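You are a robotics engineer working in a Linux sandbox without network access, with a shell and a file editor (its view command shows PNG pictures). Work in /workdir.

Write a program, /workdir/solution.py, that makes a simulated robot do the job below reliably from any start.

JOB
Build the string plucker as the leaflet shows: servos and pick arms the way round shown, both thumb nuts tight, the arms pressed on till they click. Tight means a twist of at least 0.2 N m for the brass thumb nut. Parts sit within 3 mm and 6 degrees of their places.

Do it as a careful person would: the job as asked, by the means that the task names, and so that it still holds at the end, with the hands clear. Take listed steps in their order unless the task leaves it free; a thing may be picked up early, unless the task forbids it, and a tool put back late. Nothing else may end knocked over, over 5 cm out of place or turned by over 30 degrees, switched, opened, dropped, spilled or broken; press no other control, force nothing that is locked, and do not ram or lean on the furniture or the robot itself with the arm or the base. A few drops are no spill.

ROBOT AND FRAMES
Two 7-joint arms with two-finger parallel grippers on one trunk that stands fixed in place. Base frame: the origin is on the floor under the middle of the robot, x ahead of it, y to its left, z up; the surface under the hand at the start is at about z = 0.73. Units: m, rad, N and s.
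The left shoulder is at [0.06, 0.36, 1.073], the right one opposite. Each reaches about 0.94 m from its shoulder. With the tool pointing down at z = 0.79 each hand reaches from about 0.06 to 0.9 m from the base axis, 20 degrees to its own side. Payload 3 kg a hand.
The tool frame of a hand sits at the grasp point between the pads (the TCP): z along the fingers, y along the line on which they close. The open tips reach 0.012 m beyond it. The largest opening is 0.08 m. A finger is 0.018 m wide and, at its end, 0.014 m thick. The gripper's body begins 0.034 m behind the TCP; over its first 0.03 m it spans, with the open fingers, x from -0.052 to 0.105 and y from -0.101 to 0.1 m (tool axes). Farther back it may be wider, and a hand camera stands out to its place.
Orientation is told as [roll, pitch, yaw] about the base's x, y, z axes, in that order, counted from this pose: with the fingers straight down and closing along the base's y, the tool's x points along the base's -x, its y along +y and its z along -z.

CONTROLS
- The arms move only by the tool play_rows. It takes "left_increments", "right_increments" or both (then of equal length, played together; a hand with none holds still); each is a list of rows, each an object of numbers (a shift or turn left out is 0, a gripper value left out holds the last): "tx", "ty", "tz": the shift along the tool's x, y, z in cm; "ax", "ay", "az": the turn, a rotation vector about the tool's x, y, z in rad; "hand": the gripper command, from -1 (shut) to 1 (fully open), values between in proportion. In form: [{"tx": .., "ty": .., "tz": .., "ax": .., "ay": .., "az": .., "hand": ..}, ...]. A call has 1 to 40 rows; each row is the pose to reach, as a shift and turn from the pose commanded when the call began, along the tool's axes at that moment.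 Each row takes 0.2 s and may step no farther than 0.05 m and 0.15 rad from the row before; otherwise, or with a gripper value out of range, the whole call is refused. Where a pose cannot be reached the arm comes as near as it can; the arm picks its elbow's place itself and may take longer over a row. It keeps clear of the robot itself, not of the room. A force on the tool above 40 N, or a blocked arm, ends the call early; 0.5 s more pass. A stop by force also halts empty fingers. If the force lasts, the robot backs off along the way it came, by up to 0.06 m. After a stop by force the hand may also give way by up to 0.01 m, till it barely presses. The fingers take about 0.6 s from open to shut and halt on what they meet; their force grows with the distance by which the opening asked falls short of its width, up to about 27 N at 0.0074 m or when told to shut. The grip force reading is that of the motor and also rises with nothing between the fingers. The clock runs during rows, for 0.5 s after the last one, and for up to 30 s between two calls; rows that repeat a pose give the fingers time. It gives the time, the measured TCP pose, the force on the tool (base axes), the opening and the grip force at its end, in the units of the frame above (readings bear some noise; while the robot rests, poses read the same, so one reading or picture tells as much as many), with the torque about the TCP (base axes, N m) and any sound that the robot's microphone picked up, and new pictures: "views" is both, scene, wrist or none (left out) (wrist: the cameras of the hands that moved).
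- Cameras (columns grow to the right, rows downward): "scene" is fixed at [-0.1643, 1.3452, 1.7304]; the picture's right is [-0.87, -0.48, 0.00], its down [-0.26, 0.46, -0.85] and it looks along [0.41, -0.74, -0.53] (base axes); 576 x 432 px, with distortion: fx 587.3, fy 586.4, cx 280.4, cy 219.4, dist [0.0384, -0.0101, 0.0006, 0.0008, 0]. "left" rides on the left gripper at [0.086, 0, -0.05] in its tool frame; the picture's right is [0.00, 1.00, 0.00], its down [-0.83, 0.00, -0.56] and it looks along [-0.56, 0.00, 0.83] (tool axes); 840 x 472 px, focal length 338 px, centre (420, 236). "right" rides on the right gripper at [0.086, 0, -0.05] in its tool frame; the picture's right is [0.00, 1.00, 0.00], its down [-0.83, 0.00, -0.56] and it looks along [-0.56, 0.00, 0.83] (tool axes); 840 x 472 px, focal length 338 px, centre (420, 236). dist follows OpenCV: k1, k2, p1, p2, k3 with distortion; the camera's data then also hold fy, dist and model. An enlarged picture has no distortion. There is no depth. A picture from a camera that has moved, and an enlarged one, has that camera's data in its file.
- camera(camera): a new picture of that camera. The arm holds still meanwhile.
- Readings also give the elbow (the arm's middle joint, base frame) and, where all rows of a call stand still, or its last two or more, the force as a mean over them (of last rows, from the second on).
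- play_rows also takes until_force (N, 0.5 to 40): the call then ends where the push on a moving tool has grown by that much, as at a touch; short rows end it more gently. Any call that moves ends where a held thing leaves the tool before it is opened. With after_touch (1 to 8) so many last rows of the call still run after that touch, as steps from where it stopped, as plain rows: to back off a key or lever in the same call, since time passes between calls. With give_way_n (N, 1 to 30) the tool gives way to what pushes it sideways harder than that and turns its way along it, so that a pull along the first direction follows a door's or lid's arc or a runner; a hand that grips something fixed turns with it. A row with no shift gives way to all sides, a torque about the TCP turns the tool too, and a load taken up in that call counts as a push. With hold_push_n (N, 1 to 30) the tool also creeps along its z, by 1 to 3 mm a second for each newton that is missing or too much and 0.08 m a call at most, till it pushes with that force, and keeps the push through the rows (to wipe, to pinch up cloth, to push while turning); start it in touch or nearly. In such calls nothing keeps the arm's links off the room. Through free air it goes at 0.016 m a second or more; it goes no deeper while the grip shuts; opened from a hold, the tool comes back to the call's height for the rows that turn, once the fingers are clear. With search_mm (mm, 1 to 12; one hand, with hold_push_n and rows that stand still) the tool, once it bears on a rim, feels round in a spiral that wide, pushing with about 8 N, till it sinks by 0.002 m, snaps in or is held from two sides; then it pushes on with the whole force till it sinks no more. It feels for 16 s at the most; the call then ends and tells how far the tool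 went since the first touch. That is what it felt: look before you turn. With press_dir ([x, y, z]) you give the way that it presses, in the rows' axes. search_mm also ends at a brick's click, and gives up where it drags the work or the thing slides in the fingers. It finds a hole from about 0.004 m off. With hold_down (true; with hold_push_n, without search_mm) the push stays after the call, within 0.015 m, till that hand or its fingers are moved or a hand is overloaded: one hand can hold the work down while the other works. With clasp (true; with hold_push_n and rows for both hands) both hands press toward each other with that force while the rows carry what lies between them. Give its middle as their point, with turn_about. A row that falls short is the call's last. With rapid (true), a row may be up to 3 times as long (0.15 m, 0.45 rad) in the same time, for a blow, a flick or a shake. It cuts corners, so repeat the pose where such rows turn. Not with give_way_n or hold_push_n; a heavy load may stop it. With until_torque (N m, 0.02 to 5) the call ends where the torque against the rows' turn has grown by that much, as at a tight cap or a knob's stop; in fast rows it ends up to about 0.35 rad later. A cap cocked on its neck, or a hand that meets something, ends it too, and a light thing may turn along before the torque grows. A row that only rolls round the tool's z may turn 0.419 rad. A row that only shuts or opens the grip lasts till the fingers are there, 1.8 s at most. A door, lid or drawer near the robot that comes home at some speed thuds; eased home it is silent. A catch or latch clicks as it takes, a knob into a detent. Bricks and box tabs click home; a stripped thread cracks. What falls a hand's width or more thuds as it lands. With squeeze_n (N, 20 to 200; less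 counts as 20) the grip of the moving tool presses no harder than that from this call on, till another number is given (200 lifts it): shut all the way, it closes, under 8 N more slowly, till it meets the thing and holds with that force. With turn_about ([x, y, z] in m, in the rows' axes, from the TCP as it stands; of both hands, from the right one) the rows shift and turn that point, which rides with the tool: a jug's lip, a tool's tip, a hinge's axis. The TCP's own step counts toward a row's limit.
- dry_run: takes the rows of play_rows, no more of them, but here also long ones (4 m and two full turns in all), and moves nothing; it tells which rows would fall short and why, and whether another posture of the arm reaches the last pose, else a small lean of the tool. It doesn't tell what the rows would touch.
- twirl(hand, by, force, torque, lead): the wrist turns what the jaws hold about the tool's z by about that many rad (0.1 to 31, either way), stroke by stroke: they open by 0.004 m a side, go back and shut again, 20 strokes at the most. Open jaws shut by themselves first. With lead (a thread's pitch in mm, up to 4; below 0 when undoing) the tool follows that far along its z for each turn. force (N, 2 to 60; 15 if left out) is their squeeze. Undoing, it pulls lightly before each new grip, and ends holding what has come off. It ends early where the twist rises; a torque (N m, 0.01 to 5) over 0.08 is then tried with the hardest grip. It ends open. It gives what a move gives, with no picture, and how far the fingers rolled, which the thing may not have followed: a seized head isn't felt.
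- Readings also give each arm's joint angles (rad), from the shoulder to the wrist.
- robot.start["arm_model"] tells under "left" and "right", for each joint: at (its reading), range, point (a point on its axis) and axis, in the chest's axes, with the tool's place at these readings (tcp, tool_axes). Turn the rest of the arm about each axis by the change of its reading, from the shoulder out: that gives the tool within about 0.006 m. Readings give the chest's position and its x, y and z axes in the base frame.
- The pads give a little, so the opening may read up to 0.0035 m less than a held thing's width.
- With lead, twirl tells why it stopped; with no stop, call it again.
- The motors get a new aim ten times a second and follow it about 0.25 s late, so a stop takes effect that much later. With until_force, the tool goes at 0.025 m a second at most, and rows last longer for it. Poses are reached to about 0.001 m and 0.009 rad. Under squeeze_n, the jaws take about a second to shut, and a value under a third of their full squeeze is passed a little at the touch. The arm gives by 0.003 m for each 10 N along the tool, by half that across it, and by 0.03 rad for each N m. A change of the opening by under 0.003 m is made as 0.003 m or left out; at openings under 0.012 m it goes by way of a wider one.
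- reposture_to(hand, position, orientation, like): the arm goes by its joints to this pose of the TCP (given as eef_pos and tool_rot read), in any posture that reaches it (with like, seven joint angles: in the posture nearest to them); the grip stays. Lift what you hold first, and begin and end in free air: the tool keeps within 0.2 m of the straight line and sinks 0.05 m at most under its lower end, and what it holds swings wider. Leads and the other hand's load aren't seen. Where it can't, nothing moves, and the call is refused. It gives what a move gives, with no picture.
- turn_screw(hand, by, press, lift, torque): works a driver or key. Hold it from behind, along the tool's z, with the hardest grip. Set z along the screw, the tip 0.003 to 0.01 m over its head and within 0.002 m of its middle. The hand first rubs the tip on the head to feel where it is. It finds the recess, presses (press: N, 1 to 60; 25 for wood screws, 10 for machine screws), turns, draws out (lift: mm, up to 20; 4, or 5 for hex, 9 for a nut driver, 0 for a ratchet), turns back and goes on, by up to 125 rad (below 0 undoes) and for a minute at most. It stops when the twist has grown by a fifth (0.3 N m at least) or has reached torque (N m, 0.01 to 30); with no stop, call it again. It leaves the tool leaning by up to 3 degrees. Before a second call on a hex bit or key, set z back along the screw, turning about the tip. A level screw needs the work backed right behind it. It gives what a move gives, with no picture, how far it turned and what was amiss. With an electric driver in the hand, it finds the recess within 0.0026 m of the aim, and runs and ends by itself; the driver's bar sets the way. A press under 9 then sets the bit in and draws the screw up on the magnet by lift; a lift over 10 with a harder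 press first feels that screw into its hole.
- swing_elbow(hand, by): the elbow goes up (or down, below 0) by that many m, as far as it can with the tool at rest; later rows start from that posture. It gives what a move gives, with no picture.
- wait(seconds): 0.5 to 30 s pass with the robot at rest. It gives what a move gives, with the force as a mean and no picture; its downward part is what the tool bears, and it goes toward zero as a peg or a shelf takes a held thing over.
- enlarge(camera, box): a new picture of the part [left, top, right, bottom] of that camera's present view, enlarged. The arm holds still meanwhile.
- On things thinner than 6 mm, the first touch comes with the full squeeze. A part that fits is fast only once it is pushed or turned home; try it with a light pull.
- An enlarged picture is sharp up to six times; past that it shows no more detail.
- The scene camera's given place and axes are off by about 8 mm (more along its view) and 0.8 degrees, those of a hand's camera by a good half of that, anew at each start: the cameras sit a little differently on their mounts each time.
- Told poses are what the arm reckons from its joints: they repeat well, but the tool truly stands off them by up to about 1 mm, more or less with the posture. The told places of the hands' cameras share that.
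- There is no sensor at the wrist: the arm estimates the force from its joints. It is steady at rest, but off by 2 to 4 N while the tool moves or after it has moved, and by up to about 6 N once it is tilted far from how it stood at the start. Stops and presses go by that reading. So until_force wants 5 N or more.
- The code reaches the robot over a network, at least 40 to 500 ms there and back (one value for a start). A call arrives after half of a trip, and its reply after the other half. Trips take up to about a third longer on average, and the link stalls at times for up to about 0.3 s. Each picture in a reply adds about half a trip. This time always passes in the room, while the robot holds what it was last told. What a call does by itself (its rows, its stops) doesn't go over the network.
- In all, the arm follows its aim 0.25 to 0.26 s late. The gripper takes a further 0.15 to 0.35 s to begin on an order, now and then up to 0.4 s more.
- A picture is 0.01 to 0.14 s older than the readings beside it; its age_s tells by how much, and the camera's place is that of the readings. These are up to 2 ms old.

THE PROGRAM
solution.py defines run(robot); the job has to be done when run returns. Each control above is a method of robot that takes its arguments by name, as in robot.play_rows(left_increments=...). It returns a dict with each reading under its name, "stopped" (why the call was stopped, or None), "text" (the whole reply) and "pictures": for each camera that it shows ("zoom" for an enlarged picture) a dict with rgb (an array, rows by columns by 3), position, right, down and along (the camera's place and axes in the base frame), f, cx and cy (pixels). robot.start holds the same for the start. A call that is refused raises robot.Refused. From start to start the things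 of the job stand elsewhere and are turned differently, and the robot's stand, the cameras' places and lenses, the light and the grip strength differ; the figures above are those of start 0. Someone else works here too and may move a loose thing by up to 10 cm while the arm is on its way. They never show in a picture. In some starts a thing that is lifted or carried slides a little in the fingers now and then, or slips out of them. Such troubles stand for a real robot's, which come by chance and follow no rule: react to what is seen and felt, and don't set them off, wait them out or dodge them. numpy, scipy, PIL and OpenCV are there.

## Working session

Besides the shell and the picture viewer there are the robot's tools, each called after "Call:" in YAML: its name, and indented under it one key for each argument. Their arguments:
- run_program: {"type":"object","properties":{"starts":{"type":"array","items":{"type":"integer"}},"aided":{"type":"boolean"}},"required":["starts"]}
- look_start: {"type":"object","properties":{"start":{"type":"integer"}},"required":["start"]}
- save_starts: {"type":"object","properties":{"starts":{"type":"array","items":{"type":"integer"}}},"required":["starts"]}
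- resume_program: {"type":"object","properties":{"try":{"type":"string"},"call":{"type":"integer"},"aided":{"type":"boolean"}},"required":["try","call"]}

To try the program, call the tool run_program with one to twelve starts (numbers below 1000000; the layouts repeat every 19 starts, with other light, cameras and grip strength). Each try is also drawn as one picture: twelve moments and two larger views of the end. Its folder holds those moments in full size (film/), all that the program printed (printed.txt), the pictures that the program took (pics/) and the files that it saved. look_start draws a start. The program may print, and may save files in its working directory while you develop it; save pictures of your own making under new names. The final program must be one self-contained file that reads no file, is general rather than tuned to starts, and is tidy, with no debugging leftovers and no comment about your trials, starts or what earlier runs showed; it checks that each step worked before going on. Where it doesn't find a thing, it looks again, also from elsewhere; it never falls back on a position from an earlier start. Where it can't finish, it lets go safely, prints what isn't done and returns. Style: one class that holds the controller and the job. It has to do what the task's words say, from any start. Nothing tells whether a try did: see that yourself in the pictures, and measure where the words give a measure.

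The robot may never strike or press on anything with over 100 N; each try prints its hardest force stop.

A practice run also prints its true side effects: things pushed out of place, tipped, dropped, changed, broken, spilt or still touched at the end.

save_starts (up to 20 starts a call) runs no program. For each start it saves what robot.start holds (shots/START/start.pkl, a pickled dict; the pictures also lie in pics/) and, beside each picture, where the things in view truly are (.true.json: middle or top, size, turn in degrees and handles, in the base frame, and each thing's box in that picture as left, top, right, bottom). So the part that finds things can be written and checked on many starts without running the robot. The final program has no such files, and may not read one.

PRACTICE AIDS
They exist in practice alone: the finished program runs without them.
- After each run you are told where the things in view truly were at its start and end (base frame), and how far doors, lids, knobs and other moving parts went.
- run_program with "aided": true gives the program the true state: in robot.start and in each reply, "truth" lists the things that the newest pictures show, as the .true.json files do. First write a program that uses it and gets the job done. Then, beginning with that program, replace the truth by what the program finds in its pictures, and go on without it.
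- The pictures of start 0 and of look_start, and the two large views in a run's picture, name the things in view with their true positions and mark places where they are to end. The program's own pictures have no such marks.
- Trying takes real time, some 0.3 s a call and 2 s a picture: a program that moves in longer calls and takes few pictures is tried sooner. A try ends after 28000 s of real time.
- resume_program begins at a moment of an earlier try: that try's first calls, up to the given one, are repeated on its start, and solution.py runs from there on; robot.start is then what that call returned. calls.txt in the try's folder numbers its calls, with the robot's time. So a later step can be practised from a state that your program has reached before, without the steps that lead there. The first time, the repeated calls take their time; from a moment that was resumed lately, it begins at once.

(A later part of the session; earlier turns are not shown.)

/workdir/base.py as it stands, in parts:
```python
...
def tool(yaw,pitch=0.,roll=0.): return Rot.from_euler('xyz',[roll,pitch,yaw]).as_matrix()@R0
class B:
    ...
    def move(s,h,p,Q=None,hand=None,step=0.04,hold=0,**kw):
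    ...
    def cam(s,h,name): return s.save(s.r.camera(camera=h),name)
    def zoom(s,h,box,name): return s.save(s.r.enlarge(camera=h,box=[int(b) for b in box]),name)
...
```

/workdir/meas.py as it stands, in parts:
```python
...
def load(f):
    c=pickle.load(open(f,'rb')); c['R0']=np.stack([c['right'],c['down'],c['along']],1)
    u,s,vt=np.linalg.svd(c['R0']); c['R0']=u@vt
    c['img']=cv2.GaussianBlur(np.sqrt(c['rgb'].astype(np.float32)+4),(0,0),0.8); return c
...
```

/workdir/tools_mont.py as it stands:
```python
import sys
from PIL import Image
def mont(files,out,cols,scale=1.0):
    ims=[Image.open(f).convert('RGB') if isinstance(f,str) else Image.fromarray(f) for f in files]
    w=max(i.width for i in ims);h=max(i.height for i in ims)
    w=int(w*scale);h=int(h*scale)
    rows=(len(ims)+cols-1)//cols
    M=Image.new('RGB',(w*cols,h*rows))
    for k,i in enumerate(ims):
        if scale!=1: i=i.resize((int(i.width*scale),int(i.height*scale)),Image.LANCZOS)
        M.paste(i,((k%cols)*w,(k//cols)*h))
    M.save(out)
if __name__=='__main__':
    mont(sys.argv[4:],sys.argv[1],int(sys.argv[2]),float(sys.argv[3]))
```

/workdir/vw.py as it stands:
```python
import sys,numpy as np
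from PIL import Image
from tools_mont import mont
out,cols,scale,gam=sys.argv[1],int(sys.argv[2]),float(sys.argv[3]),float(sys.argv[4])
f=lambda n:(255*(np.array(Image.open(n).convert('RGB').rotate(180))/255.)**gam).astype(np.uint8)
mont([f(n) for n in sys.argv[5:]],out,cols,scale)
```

View /workdir/v/e.png

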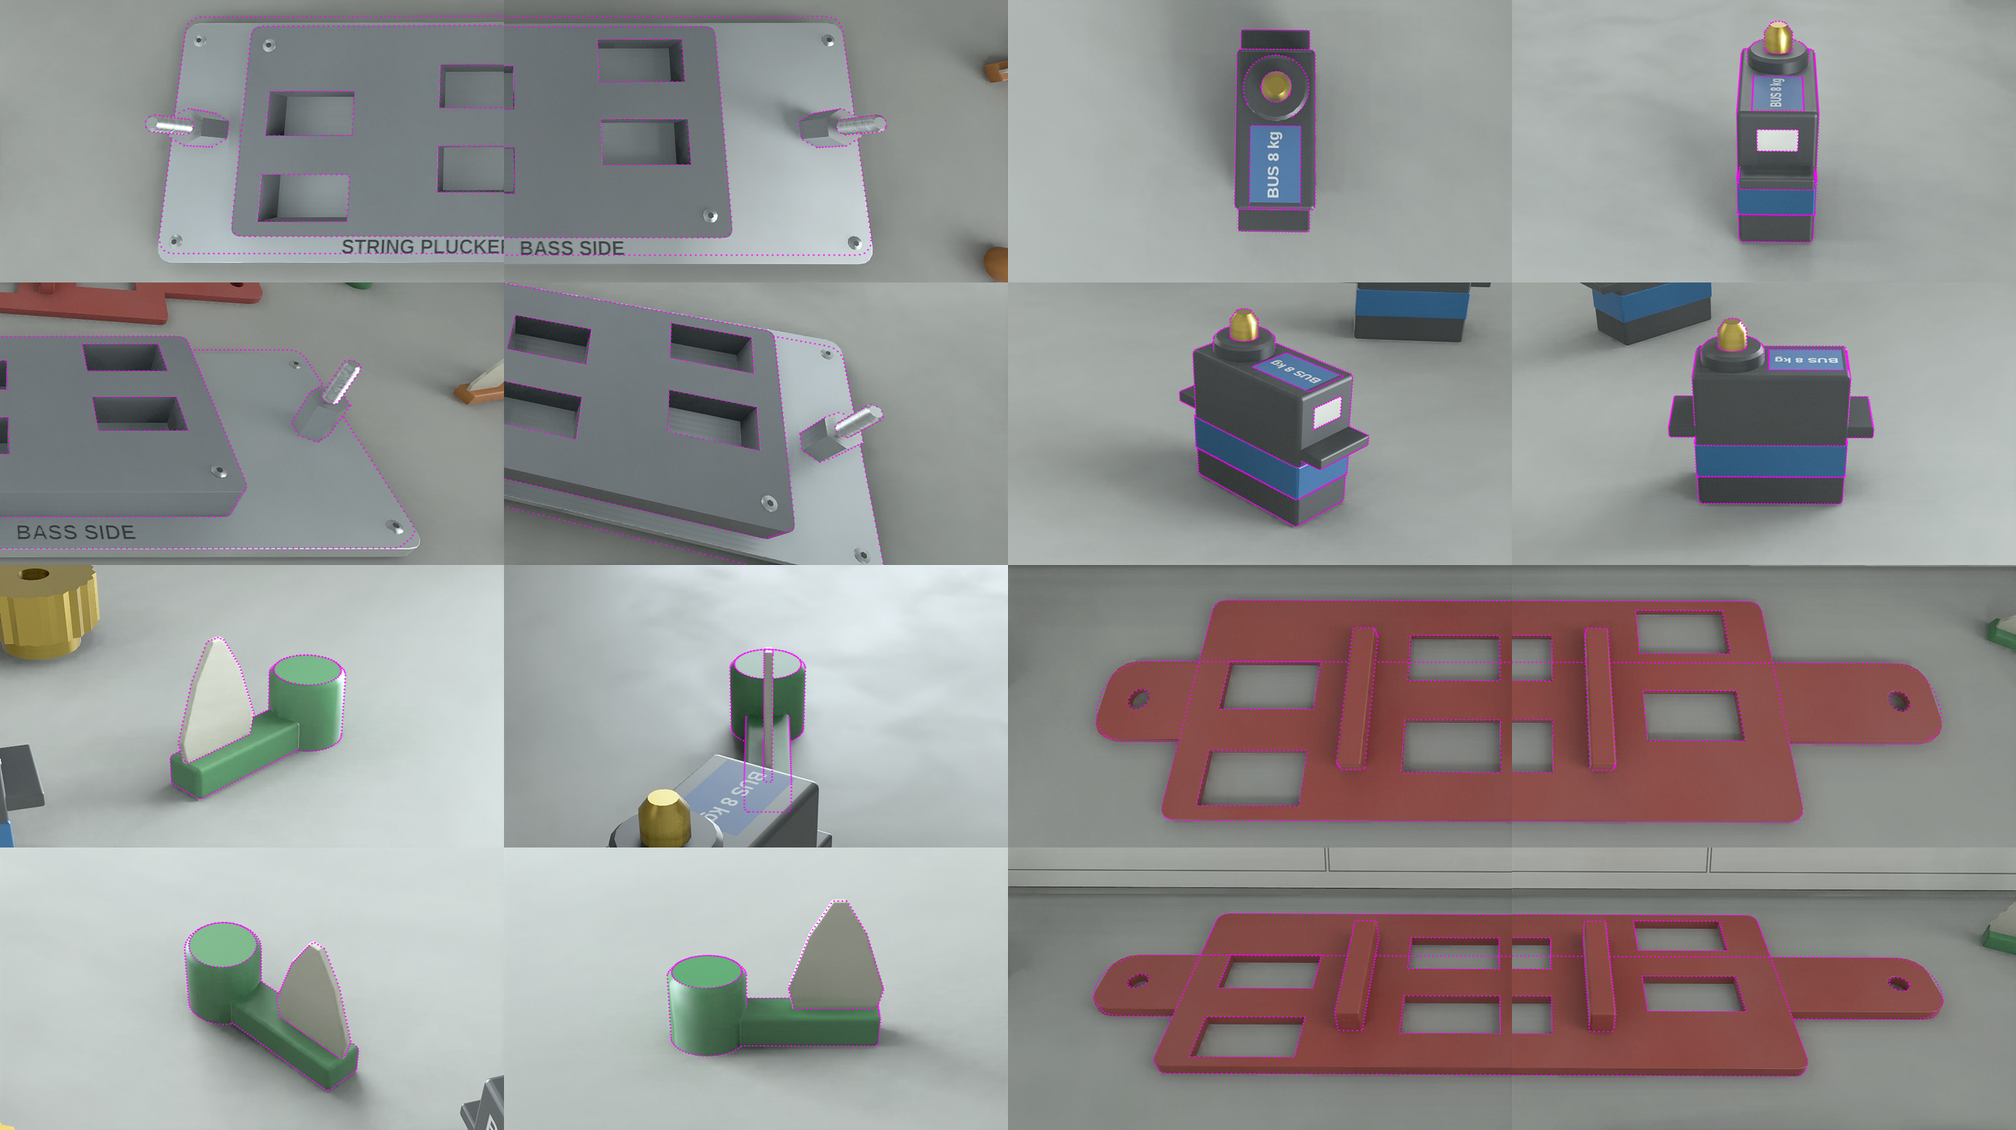

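```bash
cd /workdir
python3 - <<'E'
from meas import *
import glob
R0=np.diag([-1.,1,-1])
for f in sorted(glob.glob('runs/005_start0/*.pkl'))[::3]:
    c=load(f); r=c['read']; Q=Rot.from_euler('xyz',r['left_tool_rot']).as_matrix()@R0
    print(f[16:],Q.T@(c['position']-r['left_eef_pos'])*1e3,(Q.T@c['R0'])[:,2],c['f'],c['cx'],c['cy'],c['age_s'])
for s in range(6):
    d=pickle.load(open(f'shots/{s}/start.pkl','rb'))
    for h in('left','right'):
        Q=Rot.from_euler('xyz',d[h+'_tool_rot']).as_matrix()@R0; c=d['pictures'][h]
        print(s,h,Q.T@(c['position']-d[h+'_eef_pos'])*1e3,Q.T@c['along'], (np.array(d['arm_model'][h]['tcp'])+[0,0,1.073]-d[h+'_eef_pos'])*1e3)
E
```

```text
arm0.pkl [ 86.27   -1.557 -50.674] [-0.561 -0.     0.828] 1991.9 1853.7 -920.4 0.025
arm3.pkl [ 86.174  -1.615 -50.167] [-0.562  0.001  0.827] 1841.5 414.5 -238.5 0.021
fr0.pkl [ 87.736  -0.392 -49.787] [-0.563  0.002  0.826] 337.6 420.0 236.0 0.037
fr0_2.pkl [ 87.775  -0.392 -49.879] [-0.563  0.002  0.826] 847.6 849.3 364.0 0.024
fr1_1.pkl [ 87.808  -0.28  -50.957] [-0.562  0.001  0.827] 852.1 420.0 320.6 0.021
fr3.pkl [ 84.535   0.008 -50.469] [-0.561 -0.001  0.828] 337.6 420.0 236.0 0.035
fr3_2.pkl [ 84.535   0.008 -50.469] [-0.561 -0.001  0.828] 900.3 5.3 290.7 0.024
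gr0.pkl [ 85.682  -1.88  -49.943] [-0.561 -0.     0.828] 951.6 417.2 293.8 0.038
gr3.pkl [ 85.726  -1.88  -50.033] [-0.561 -0.     0.828] 948.5 417.2 295.0 0.041
grz2.pkl [ 85.726  -1.88  -50.033] [-0.561 -0.     0.828] 1991.9 414.1 584.1 0.022
leaf_00.pkl [ 87.406  -0.656 -51.241] [-0.562  0.001  0.827] 1090.7 1001.5 578.5 0.026
leaf_11.pkl [ 87.406  -0.656 -51.241] [-0.563  0.001  0.827] 1090.7 533.1 126.2 0.03
nut0.pkl [ 86.135  -1.519 -50.661] [-0.562 -0.     0.827] 1991.9 1399.4 -920.4 0.019
pl0.pkl [ 87.8    -0.515 -50.398] [-0.563  0.001  0.826] 337.6 420.0 236.0 0.02
pl1.pkl [ 87.686  -0.346 -50.825] [-0.563  0.001  0.826] 337.6 420.0 236.0 0.043
sv0.pkl [ 87.659   0.557 -49.834] [-0.563  0.     0.827] 1317.0 420.0 436.9 0.048
sv3.pkl [ 86.934  -1.529 -50.374] [-0.563  0.001  0.827] 1516.5 422.2 -152.6 0.04
0 left [ 87.502  -0.626 -50.224] [-0.563  0.001  0.826] [ 0.3 -0.3  0. ]
0 right [ 85.799   0.    -50.772] [-0.562  0.001  0.827] [-0.2 -0.1 -0.1]
1 left [ 87.899   0.576 -50.6  ] [-0.563  0.     0.827] [ 0.2 -0.1  0.1]
1 right [ 85.999  -0.572 -50.9  ] [-0.563  0.001  0.827] [-0.3 -0.2 -0.1]
2 left [ 87.4  -0.3 -50.5] [-0.563 -0.001  0.827] [ 0.  -0.1  0.1]
2 right [ 85.8   0.1 -50.9] [-0.562 -0.001  0.827] [0.  0.  0.2]
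3 left [ 85.902  -1.128 -50.5  ] [-0.561 -0.     0.828] [ 0.1  0.  -0.1]
3 right [ 86.1     0.751 -50.498] [-0.562  0.001  0.827] [-0.1  0.  -0.1]
4 left [ 84.9   1.  -50.4] [-0.562 -0.001  0.827] [ 0.  -0.1 -0. ]
4 right [ 86.799  -0.026 -50.474] [-0.561 -0.001  0.828] [-0.1 -0.4 -0.2]
5 left [ 87.4   0.5 -50.5] [-0.562  0.001  0.827] [-0.1 -0.2 -0.1]
5 right [ 85.8  -0.4 -50.5] [-0.562  0.001  0.827] [ 0.1  0.1 -0.2]
```

```bash
cd /workdir; cat > e4.py <<'E'
def run(robot):
    b=B(robot)
    for i,x in enumerate([0.55,0.72]):
        for h,s in (('left',1),('right',-1)):
            b.move(h,[x,0.24*s,1.03],tool(0,0.45 if i==0 else 0.3),hold=1)
        for h in ('left','right'): c=b.cam(h,f'sur_{h}{i}')
    b.move('left',[0.38,0.40,1.05],tool(0))
    b.move('right',[0.68,-0.02,1.03],tool(0,-0.4),hold=1)
    b.zoom('right',[140,60,700,375],'leaf')
E
cat base.py e4.py > solution.py
```

```text
(no output)
```

Call:
run_program:
  starts: [0,1,2,3,4,5,6]

```text
start 0: the program ran to its end; ended at 16 s after 11 calls; force stops 0; side effects: none; picture: runs/006_start0/film.png
truly, at the start (base frame, m): plucker frame middle [0.645, 0.105, 0.753], turned -83.0 degrees; clamp plate middle [0.775, 0.11, 0.737], turned -90.0 degrees; mini servo middle [0.516, 0.178, 0.749], turned -1.0 degrees; mini servo middle [0.511, 0.398, 0.749], turned 42.0 degrees; mini servo middle [0.439, 0.143, 0.749], turned 69.0 degrees; mini servo middle [0.782, 0.307, 0.749], turned -139.0 degrees; mini servo middle [0.6, 0.351, 0.749], turned 83.0 degrees; mini servo middle [0.678, 0.441, 0.749], turned 127.0 degrees; pick arm middle [0.529, -0.128, 0.743], turned 66.0 degrees; pick arm middle [0.704, -0.117, 0.743], turned 108.0 degrees; pick arm middle [0.61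, -0.109, 0.743], turned -137.0 degrees; pick arm middle [0.795, -0.077, 0.743], turned 65.0 degrees; pick arm middle [0.44, 0.074, 0.743], turned 98.0 degrees; pick arm middle [0.781, -0.21, 0.743], turned -73.0 degrees; brass thumb nut middle [0.507, 0.082, 0.737], turned 149.0 degrees; brass thumb nut middle [0.67, -0.273, 0.737], turned -21.0 degrees
truly, at the end (base frame, m): plucker frame middle [0.645, 0.105, 0.753], turned -83.0 degrees; clamp plate middle [0.775, 0.11, 0.737], turned -90.0 degrees; mini servo middle [0.516, 0.178, 0.749], turned -1.0 degrees; mini servo middle [0.511, 0.398, 0.749], turned 42.0 degrees; mini servo middle [0.439, 0.143, 0.749], turned 69.0 degrees; mini servo middle [0.782, 0.307, 0.749], turned -139.0 degrees; mini servo middle [0.6, 0.351, 0.749], turned 83.0 degrees; mini servo middle [0.678, 0.441, 0.749], turned 127.0 degrees; pick arm middle [0.529, -0.128, 0.743], turned 66.0 degrees; pick arm middle [0.704, -0.117, 0.743], turned 108.0 degrees; pick arm middle [0.61, -0.109, 0.743], turned -137.0 degrees; pick arm middle [0.795, -0.077, 0.743], turned 65.0 degrees; pick arm middle [0.44, 0.074, 0.743], turned 98.0 degrees; pick arm middle [0.781, -0.21, 0.743], turned -73.0 degrees; brass thumb nut middle [0.507, 0.082, 0.737], turned 149.0 degrees; plucker leaflet middle [0.926, 0.11, 0.863], turned -90.0 degrees

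start 1: the program ran to its end; ended at 13 s after 11 calls; force stops 0; side effects: none; picture: runs/006_start1/film.png
truly, at the start (base frame, m): plucker frame middle [0.681, 0.094, 0.753], turned 87.0 degrees; clamp plate middle [0.812, 0.013, 0.737], turned -87.0 degrees; mini servo middle [0.736, 0.327, 0.749], turned -167.0 degrees; mini servo middle [0.513, 0.332, 0.749], turned 132.0 degrees; mini servo middle [0.584, 0.285, 0.749], turned -14.0 degrees; mini servo middle [0.766, 0.255, 0.749], turned -83.0 degrees; mini servo middle [0.486, -0.027, 0.749], turned 81.0 degrees; mini servo middle [0.715, 0.382, 0.749], turned -141.0 degrees; pick arm middle [0.529, -0.116, 0.743], turned -172.0 degrees; pick arm middle [0.438, -0.16, 0.743], turned 123.0 degrees; pick arm middle [0.657, -0.32, 0.743], turned -152.0 degrees; pick arm middle [0.65, -0.188, 0.743], turned 67.0 degrees; pick arm middle [0.641, -0.268, 0.743], turned -88.0 degrees; pick arm middle [0.75, -0.302, 0.743], turned -18.0 degrees; brass thumb nut middle [0.627, -0.11, 0.737], turned 74.0 degrees; brass thumb nut middle [0.771, -0.191, 0.737], turned -149.0 degrees
truly, at the end (base frame, m): plucker frame middle [0.681, 0.094, 0.753], turned 87.0 degrees; clamp plate middle [0.812, 0.013, 0.737], turned -87.0 degrees; mini servo middle [0.736, 0.327, 0.749], turned -167.0 degrees; mini servo middle [0.513, 0.332, 0.749], turned 132.0 degrees; mini servo middle [0.584, 0.285, 0.749], turned -14.0 degrees; mini servo middle [0.766, 0.255, 0.749], turned -83.0 degrees; mini servo middle [0.486, -0.027, 0.749], turned 81.0 degrees; mini servo middle [0.715, 0.382, 0.749], turned -141.0 degrees; pick arm middle [0.529, -0.116, 0.743], turned -172.0 degrees; pick arm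 middle [0.438, -0.16, 0.743], turned 123.0 degrees; pick arm middle [0.65, -0.188, 0.743], turned 67.0 degrees; pick arm middle [0.75, -0.302, 0.743], turned -18.0 degrees; brass thumb nut middle [0.627, -0.11, 0.737], turned 74.0 degrees; brass thumb nut middle [0.771, -0.191, 0.737], turned -149.0 degrees; plucker leaflet middle [0.976, 0.01, 0.863], turned -90.0 degrees; purple plug middle [0.633, 0.46, 0.735], turned 90.0 degrees

start 2: the program ran to its end; ended at 16 s after 11 calls; force stops 0; side effects: none; picture: runs/006_start2/film.png
truly, at the start (base frame, m): plucker frame middle [0.639, -0.068, 0.753], turned -88.0 degrees; clamp plate middle [0.767, -0.001, 0.737], turned -90.0 degrees; mini servo middle [0.7, 0.227, 0.749], turned -118.0 degrees; mini servo middle [0.617, 0.146, 0.749], turned -72.0 degrees; mini servo middle [0.659, 0.164, 0.749], turned 102.0 degrees; mini servo middle [0.535, 0.108, 0.749], turned 176.0 degrees; mini servo middle [0.499, -0.085, 0.749], turned -90.0 degrees; mini servo middle [0.663, 0.327, 0.749], turned -43.0 degrees; pick arm middle [0.528, -0.195, 0.743], turned 100.0 degrees; pick arm middle [0.444, -0.303, 0.743], turned -141.0 degrees; pick arm middle [0.496, -0.015, 0.743], turned 135.0 degrees; pick arm middle [0.651, -0.324, 0.743], turned -103.0 degrees; pick arm middle [0.516, -0.139, 0.743], turned 167.0 degrees; pick arm middle [0.803, -0.176, 0.743], turned 97.0 degrees; brass thumb nut middle [0.601, 0.212, 0.737], turned 90.0 degrees; brass thumb nut middle [0.502, -0.33, 0.737], turned 164.0 degrees
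truly, at the end (base frame, m): plucker frame middle [0.639, -0.068, 0.753], turned -88.0 degrees; clamp plate middle [0.767, -0.001, 0.737], turned -90.0 degrees; mini servo middle [0.7, 0.227, 0.749], turned -118.0 degrees; mini servo middle [0.617, 0.146, 0.749], turned -72.0 degrees; mini servo middle [0.659, 0.164, 0.749], turned 102.0 degrees; mini servo middle [0.535, 0.108, 0.749], turned 176.0 degrees; mini servo middle [0.499, -0.085, 0.749], turned -90.0 degrees; mini servo middle [0.663, 0.327, 0.749], turned -43.0 degrees; pick arm middle [0.528, -0.195, 0.743], turned 100.0 degrees; pick arm middle [0.444, -0.303, 0.743], turned -141.0 degrees; pick arm middle [0.496, -0.015, 0.743], turned 135.0 degrees; pick arm middle [0.516, -0.139, 0.743], turned 167.0 degrees; pick arm middle [0.803, -0.176, 0.743], turned 97.0 degrees; brass thumb nut middle [0.601, 0.212, 0.737], turned 90.0 degrees; brass thumb nut middle [0.502, -0.33, 0.737], turned 164.0 degrees; plucker leaflet middle [0.93, -0.053, 0.863], turned -89.0 degrees

start 3: the program ran to its end; ended at 19 s after 11 calls; force stops 0; side effects: none; picture: runs/006_start3/film.png
truly, at the start (base frame, m): plucker frame middle [0.666, 0.094, 0.753], turned 0.0 degrees; clamp plate middle [0.871, 0.09, 0.737], turned -91.0 degrees; mini servo middle [0.567, 0.268, 0.749], turned -15.0 degrees; mini servo middle [0.753, 0.289, 0.749], turned -144.0 degrees; mini servo middle [0.778, 0.218, 0.749], turned 66.0 degrees; mini servo middle [0.922, 0.367, 0.749], turned 149.0 degrees; mini servo middle [0.75, 0.386, 0.749], turned -133.0 degrees; mini servo middle [0.63, 0.248, 0.749], turned 132.0 degrees; pick arm middle [0.64, -0.103, 0.743], turned 72.0 degrees; pick arm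 middle [0.585, -0.145, 0.743], turned 17.0 degrees; pick arm middle [0.534, 0.005, 0.743], turned 40.0 degrees; pick arm middle [0.692, -0.096, 0.743], turned -143.0 degrees; pick arm middle [0.783, -0.102, 0.743], turned 180.0 degrees; pick arm middle [0.858, -0.302, 0.743], turned 86.0 degrees; brass thumb nut middle [0.831, 0.271, 0.737], turned -113.0 degrees; brass thumb nut middle [0.731, -0.022, 0.737], turned 37.0 degrees
truly, at the end (base frame, m): plucker frame middle [0.666, 0.094, 0.753], turned 0.0 degrees; clamp plate middle [0.871, 0.09, 0.737], turned -91.0 degrees; mini servo middle [0.567, 0.268, 0.749], turned -15.0 degrees; mini servo middle [0.753, 0.289, 0.749], turned -144.0 degrees; mini servo middle [0.778, 0.218, 0.749], turned 66.0 degrees; mini servo middle [0.922, 0.367, 0.749], turned 149.0 degrees; mini servo middle [0.75, 0.386, 0.749], turned -133.0 degrees; mini servo middle [0.63, 0.248, 0.749], turned 132.0 degrees; pick arm middle [0.64, -0.103, 0.743], turned 72.0 degrees; pick arm middle [0.585, -0.145, 0.743], turned 17.0 degrees; pick arm middle [0.534, 0.005, 0.743], turned 40.0 degrees; pick arm middle [0.692, -0.096, 0.743], turned -143.0 degrees; pick arm middle [0.783, -0.102, 0.743], turned 180.0 degrees; pick arm middle [0.858, -0.302, 0.743], turned 86.0 degrees; brass thumb nut middle [0.831, 0.271, 0.737], turned -113.0 degrees; brass thumb nut middle [0.731, -0.022, 0.737], turned 37.0 degrees

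start 4: the program ran to its end; ended at 14 s after 11 calls; force stops 0; side effects: none; picture: runs/006_start4/film.png
truly, at the start (base frame, m): plucker frame middle [0.684, 0.005, 0.753], turned 85.0 degrees; clamp plate middle [0.821, 0.01, 0.737], turned -93.0 degrees; mini servo middle [0.701, 0.227, 0.749], turned -172.0 degrees; mini servo middle [0.538, -0.045, 0.749], turned 172.0 degrees; mini servo middle [0.491, 0.132, 0.749], turned 50.0 degrees; mini servo middle [0.787, 0.206, 0.749], turned -34.0 degrees; mini servo middle [0.59, 0.204, 0.749], turned -148.0 degrees; mini servo middle [0.566, 0.282, 0.749], turned 42.0 degrees; pick arm middle [0.779, -0.243, 0.743], turned -26.0 degrees; pick arm middle [0.823, -0.18, 0.743], turned 121.0 degrees; pick arm middle [0.69, -0.31, 0.743], turned -122.0 degrees; pick arm middle [0.632, -0.205, 0.743], turned 23.0 degrees; pick arm middle [0.502, -0.149, 0.743], turned 142.0 degrees; pick arm middle [0.664, -0.381, 0.743], turned 19.0 degrees; brass thumb nut middle [0.803, 0.306, 0.737], turned 94.0 degrees; brass thumb nut middle [0.563, -0.125, 0.737], turned -47.0 degrees
truly, at the end (base frame, m): plucker frame middle [0.684, 0.005, 0.753], turned 85.0 degrees; clamp plate middle [0.821, 0.01, 0.737], turned -93.0 degrees; mini servo middle [0.701, 0.227, 0.749], turned -172.0 degrees; mini servo middle [0.538, -0.045, 0.749], turned 172.0 degrees; mini servo middle [0.491, 0.132, 0.749], turned 50.0 degrees; mini servo middle [0.787, 0.206, 0.749], turned -34.0 degrees; mini servo middle [0.59, 0.204, 0.749], turned -148.0 degrees; mini servo middle [0.566, 0.282, 0.749], turned 42.0 degrees; pick arm middle [0.779, -0.243, 0.743], turned -26.0 degrees; pick arm middle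 [0.823, -0.18, 0.743], turned 121.0 degrees; pick arm middle [0.69, -0.31, 0.743], turned -122.0 degrees; pick arm middle [0.632, -0.205, 0.743], turned 23.0 degrees; pick arm middle [0.502, -0.149, 0.743], turned 142.0 degrees; pick arm middle [0.664, -0.381, 0.743], turned 19.0 degrees; brass thumb nut middle [0.803, 0.306, 0.737], turned 94.0 degrees; brass thumb nut middle [0.563, -0.125, 0.737], turned -47.0 degrees

start 5: the program ran to its end; ended at 15 s after 11 calls; force stops 0; side effects: none; picture: runs/006_start5/film.png
truly, at the start (base frame, m): plucker frame middle [0.739, -0.12, 0.753], turned -96.0 degrees; clamp plate middle [0.873, 0.035, 0.737], turned -89.0 degrees; mini servo middle [0.563, 0.017, 0.749], turned -70.0 degrees; mini servo middle [0.85, 0.243, 0.749], turned 61.0 degrees; mini servo middle [0.641, 0.295, 0.749], turned 104.0 degrees; mini servo middle [0.798, 0.391, 0.749], turned 36.0 degrees; mini servo middle [0.639, 0.169, 0.749], turned 30.0 degrees; mini servo middle [0.771, 0.253, 0.749], turned 60.0 degrees; pick arm middle [0.762, 0.161, 0.743], turned -160.0 degrees; pick arm middle [0.602, -0.083, 0.743], turned 148.0 degrees; pick arm middle [0.601, -0.204, 0.743], turned -47.0 degrees; pick arm middle [0.842, -0.262, 0.743], turned 77.0 degrees; pick arm middle [0.929, -0.205, 0.743], turned 92.0 degrees; pick arm middle [0.731, 0.077, 0.743], turned -10.0 degrees; brass thumb nut middle [0.707, 0.44, 0.737], turned 92.0 degrees; brass thumb nut middle [0.664, 0.094, 0.737], turned 151.0 degrees
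truly, at the end (base frame, m): plucker frame middle [0.739, -0.12, 0.753], turned -96.0 degrees; clamp plate middle [0.873, 0.035, 0.737], turned -89.0 degrees; mini servo middle [0.563, 0.017, 0.749], turned -70.0 degrees; mini servo middle [0.85, 0.243, 0.749], turned 61.0 degrees; mini servo middle [0.641, 0.295, 0.749], turned 104.0 degrees; mini servo middle [0.798, 0.391, 0.749], turned 36.0 degrees; mini servo middle [0.639, 0.169, 0.749], turned 30.0 degrees; mini servo middle [0.771, 0.253, 0.749], turned 60.0 degrees; pick arm middle [0.762, 0.161, 0.743], turned -160.0 degrees; pick arm middle [0.602, -0.083, 0.743], turned 148.0 degrees; pick arm middle [0.601, -0.204, 0.743], turned -47.0 degrees; pick arm middle [0.842, -0.262, 0.743], turned 77.0 degrees; pick arm middle [0.929, -0.205, 0.743], turned 92.0 degrees; pick arm middle [0.731, 0.077, 0.743], turned -10.0 degrees; brass thumb nut middle [0.707, 0.44, 0.737], turned 92.0 degrees; brass thumb nut middle [0.664, 0.094, 0.737], turned 151.0 degrees

start 6: the program ran to its end; ended at 17 s after 11 calls; force stops 0; side effects: none; picture: runs/006_start6/film.png
truly, at the start (base frame, m): plucker frame middle [0.521, -0.033, 0.753], turned -34.0 degrees; clamp plate middle [0.763, -0.05, 0.737], turned -96.0 degrees; mini servo middle [0.787, 0.138, 0.749], turned 119.0 degrees; mini servo middle [0.657, 0.142, 0.749], turned -145.0 degrees; mini servo middle [0.868, 0.226, 0.749], turned 76.0 degrees; mini servo middle [0.696, 0.217, 0.749], turned 173.0 degrees; mini servo middle [0.514, 0.203, 0.749], turned -160.0 degrees; mini servo middle [0.418, 0.204, 0.749], turned 127.0 degrees; pick arm middle [0.691, -0.238, 0.743], turned 43.0 degrees; pick arm middle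 [0.611, -0.188, 0.743], turned 21.0 degrees; pick arm middle [0.454, -0.345, 0.743], turned -156.0 degrees; pick arm middle [0.49, -0.211, 0.743], turned 74.0 degrees; pick arm middle [0.54, -0.367, 0.743], turned 66.0 degrees; pick arm middle [0.739, -0.315, 0.743], turned 85.0 degrees; brass thumb nut middle [0.627, 0.196, 0.737], turned 139.0 degrees; brass thumb nut middle [0.632, -0.381, 0.737], turned 6.0 degrees
truly, at the end (base frame, m): plucker frame middle [0.521, -0.033, 0.753], turned -34.0 degrees; clamp plate middle [0.763, -0.05, 0.737], turned -96.0 degrees; mini servo middle [0.787, 0.138, 0.749], turned 119.0 degrees; mini servo middle [0.657, 0.142, 0.749], turned -145.0 degrees; mini servo middle [0.868, 0.226, 0.749], turned 76.0 degrees; mini servo middle [0.696, 0.217, 0.749], turned 173.0 degrees; mini servo middle [0.418, 0.204, 0.749], turned 127.0 degrees; pick arm middle [0.691, -0.238, 0.743], turned 43.0 degrees; pick arm middle [0.611, -0.188, 0.743], turned 21.0 degrees; pick arm middle [0.454, -0.345, 0.743], turned -156.0 degrees; pick arm middle [0.49, -0.211, 0.743], turned 74.0 degrees; pick arm middle [0.54, -0.367, 0.743], turned 66.0 degrees; pick arm middle [0.739, -0.315, 0.743], turned 85.0 degrees; brass thumb nut middle [0.627, 0.196, 0.737], turned 139.0 degrees; brass thumb nut middle [0.632, -0.381, 0.737], turned 6.0 degrees; plucker leaflet middle [0.933, -0.047, 0.863], turned -91.0 degrees
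```

```bash
ls /workdir/runs; df -h /workdir | tail -1
```

```text
002_start0
004_start4
005_start0
006_start0
006_start1
006_start2
006_start3
006_start4
006_start5
006_start6
/dev/vda        252G  1.8G   80G   3% /
```

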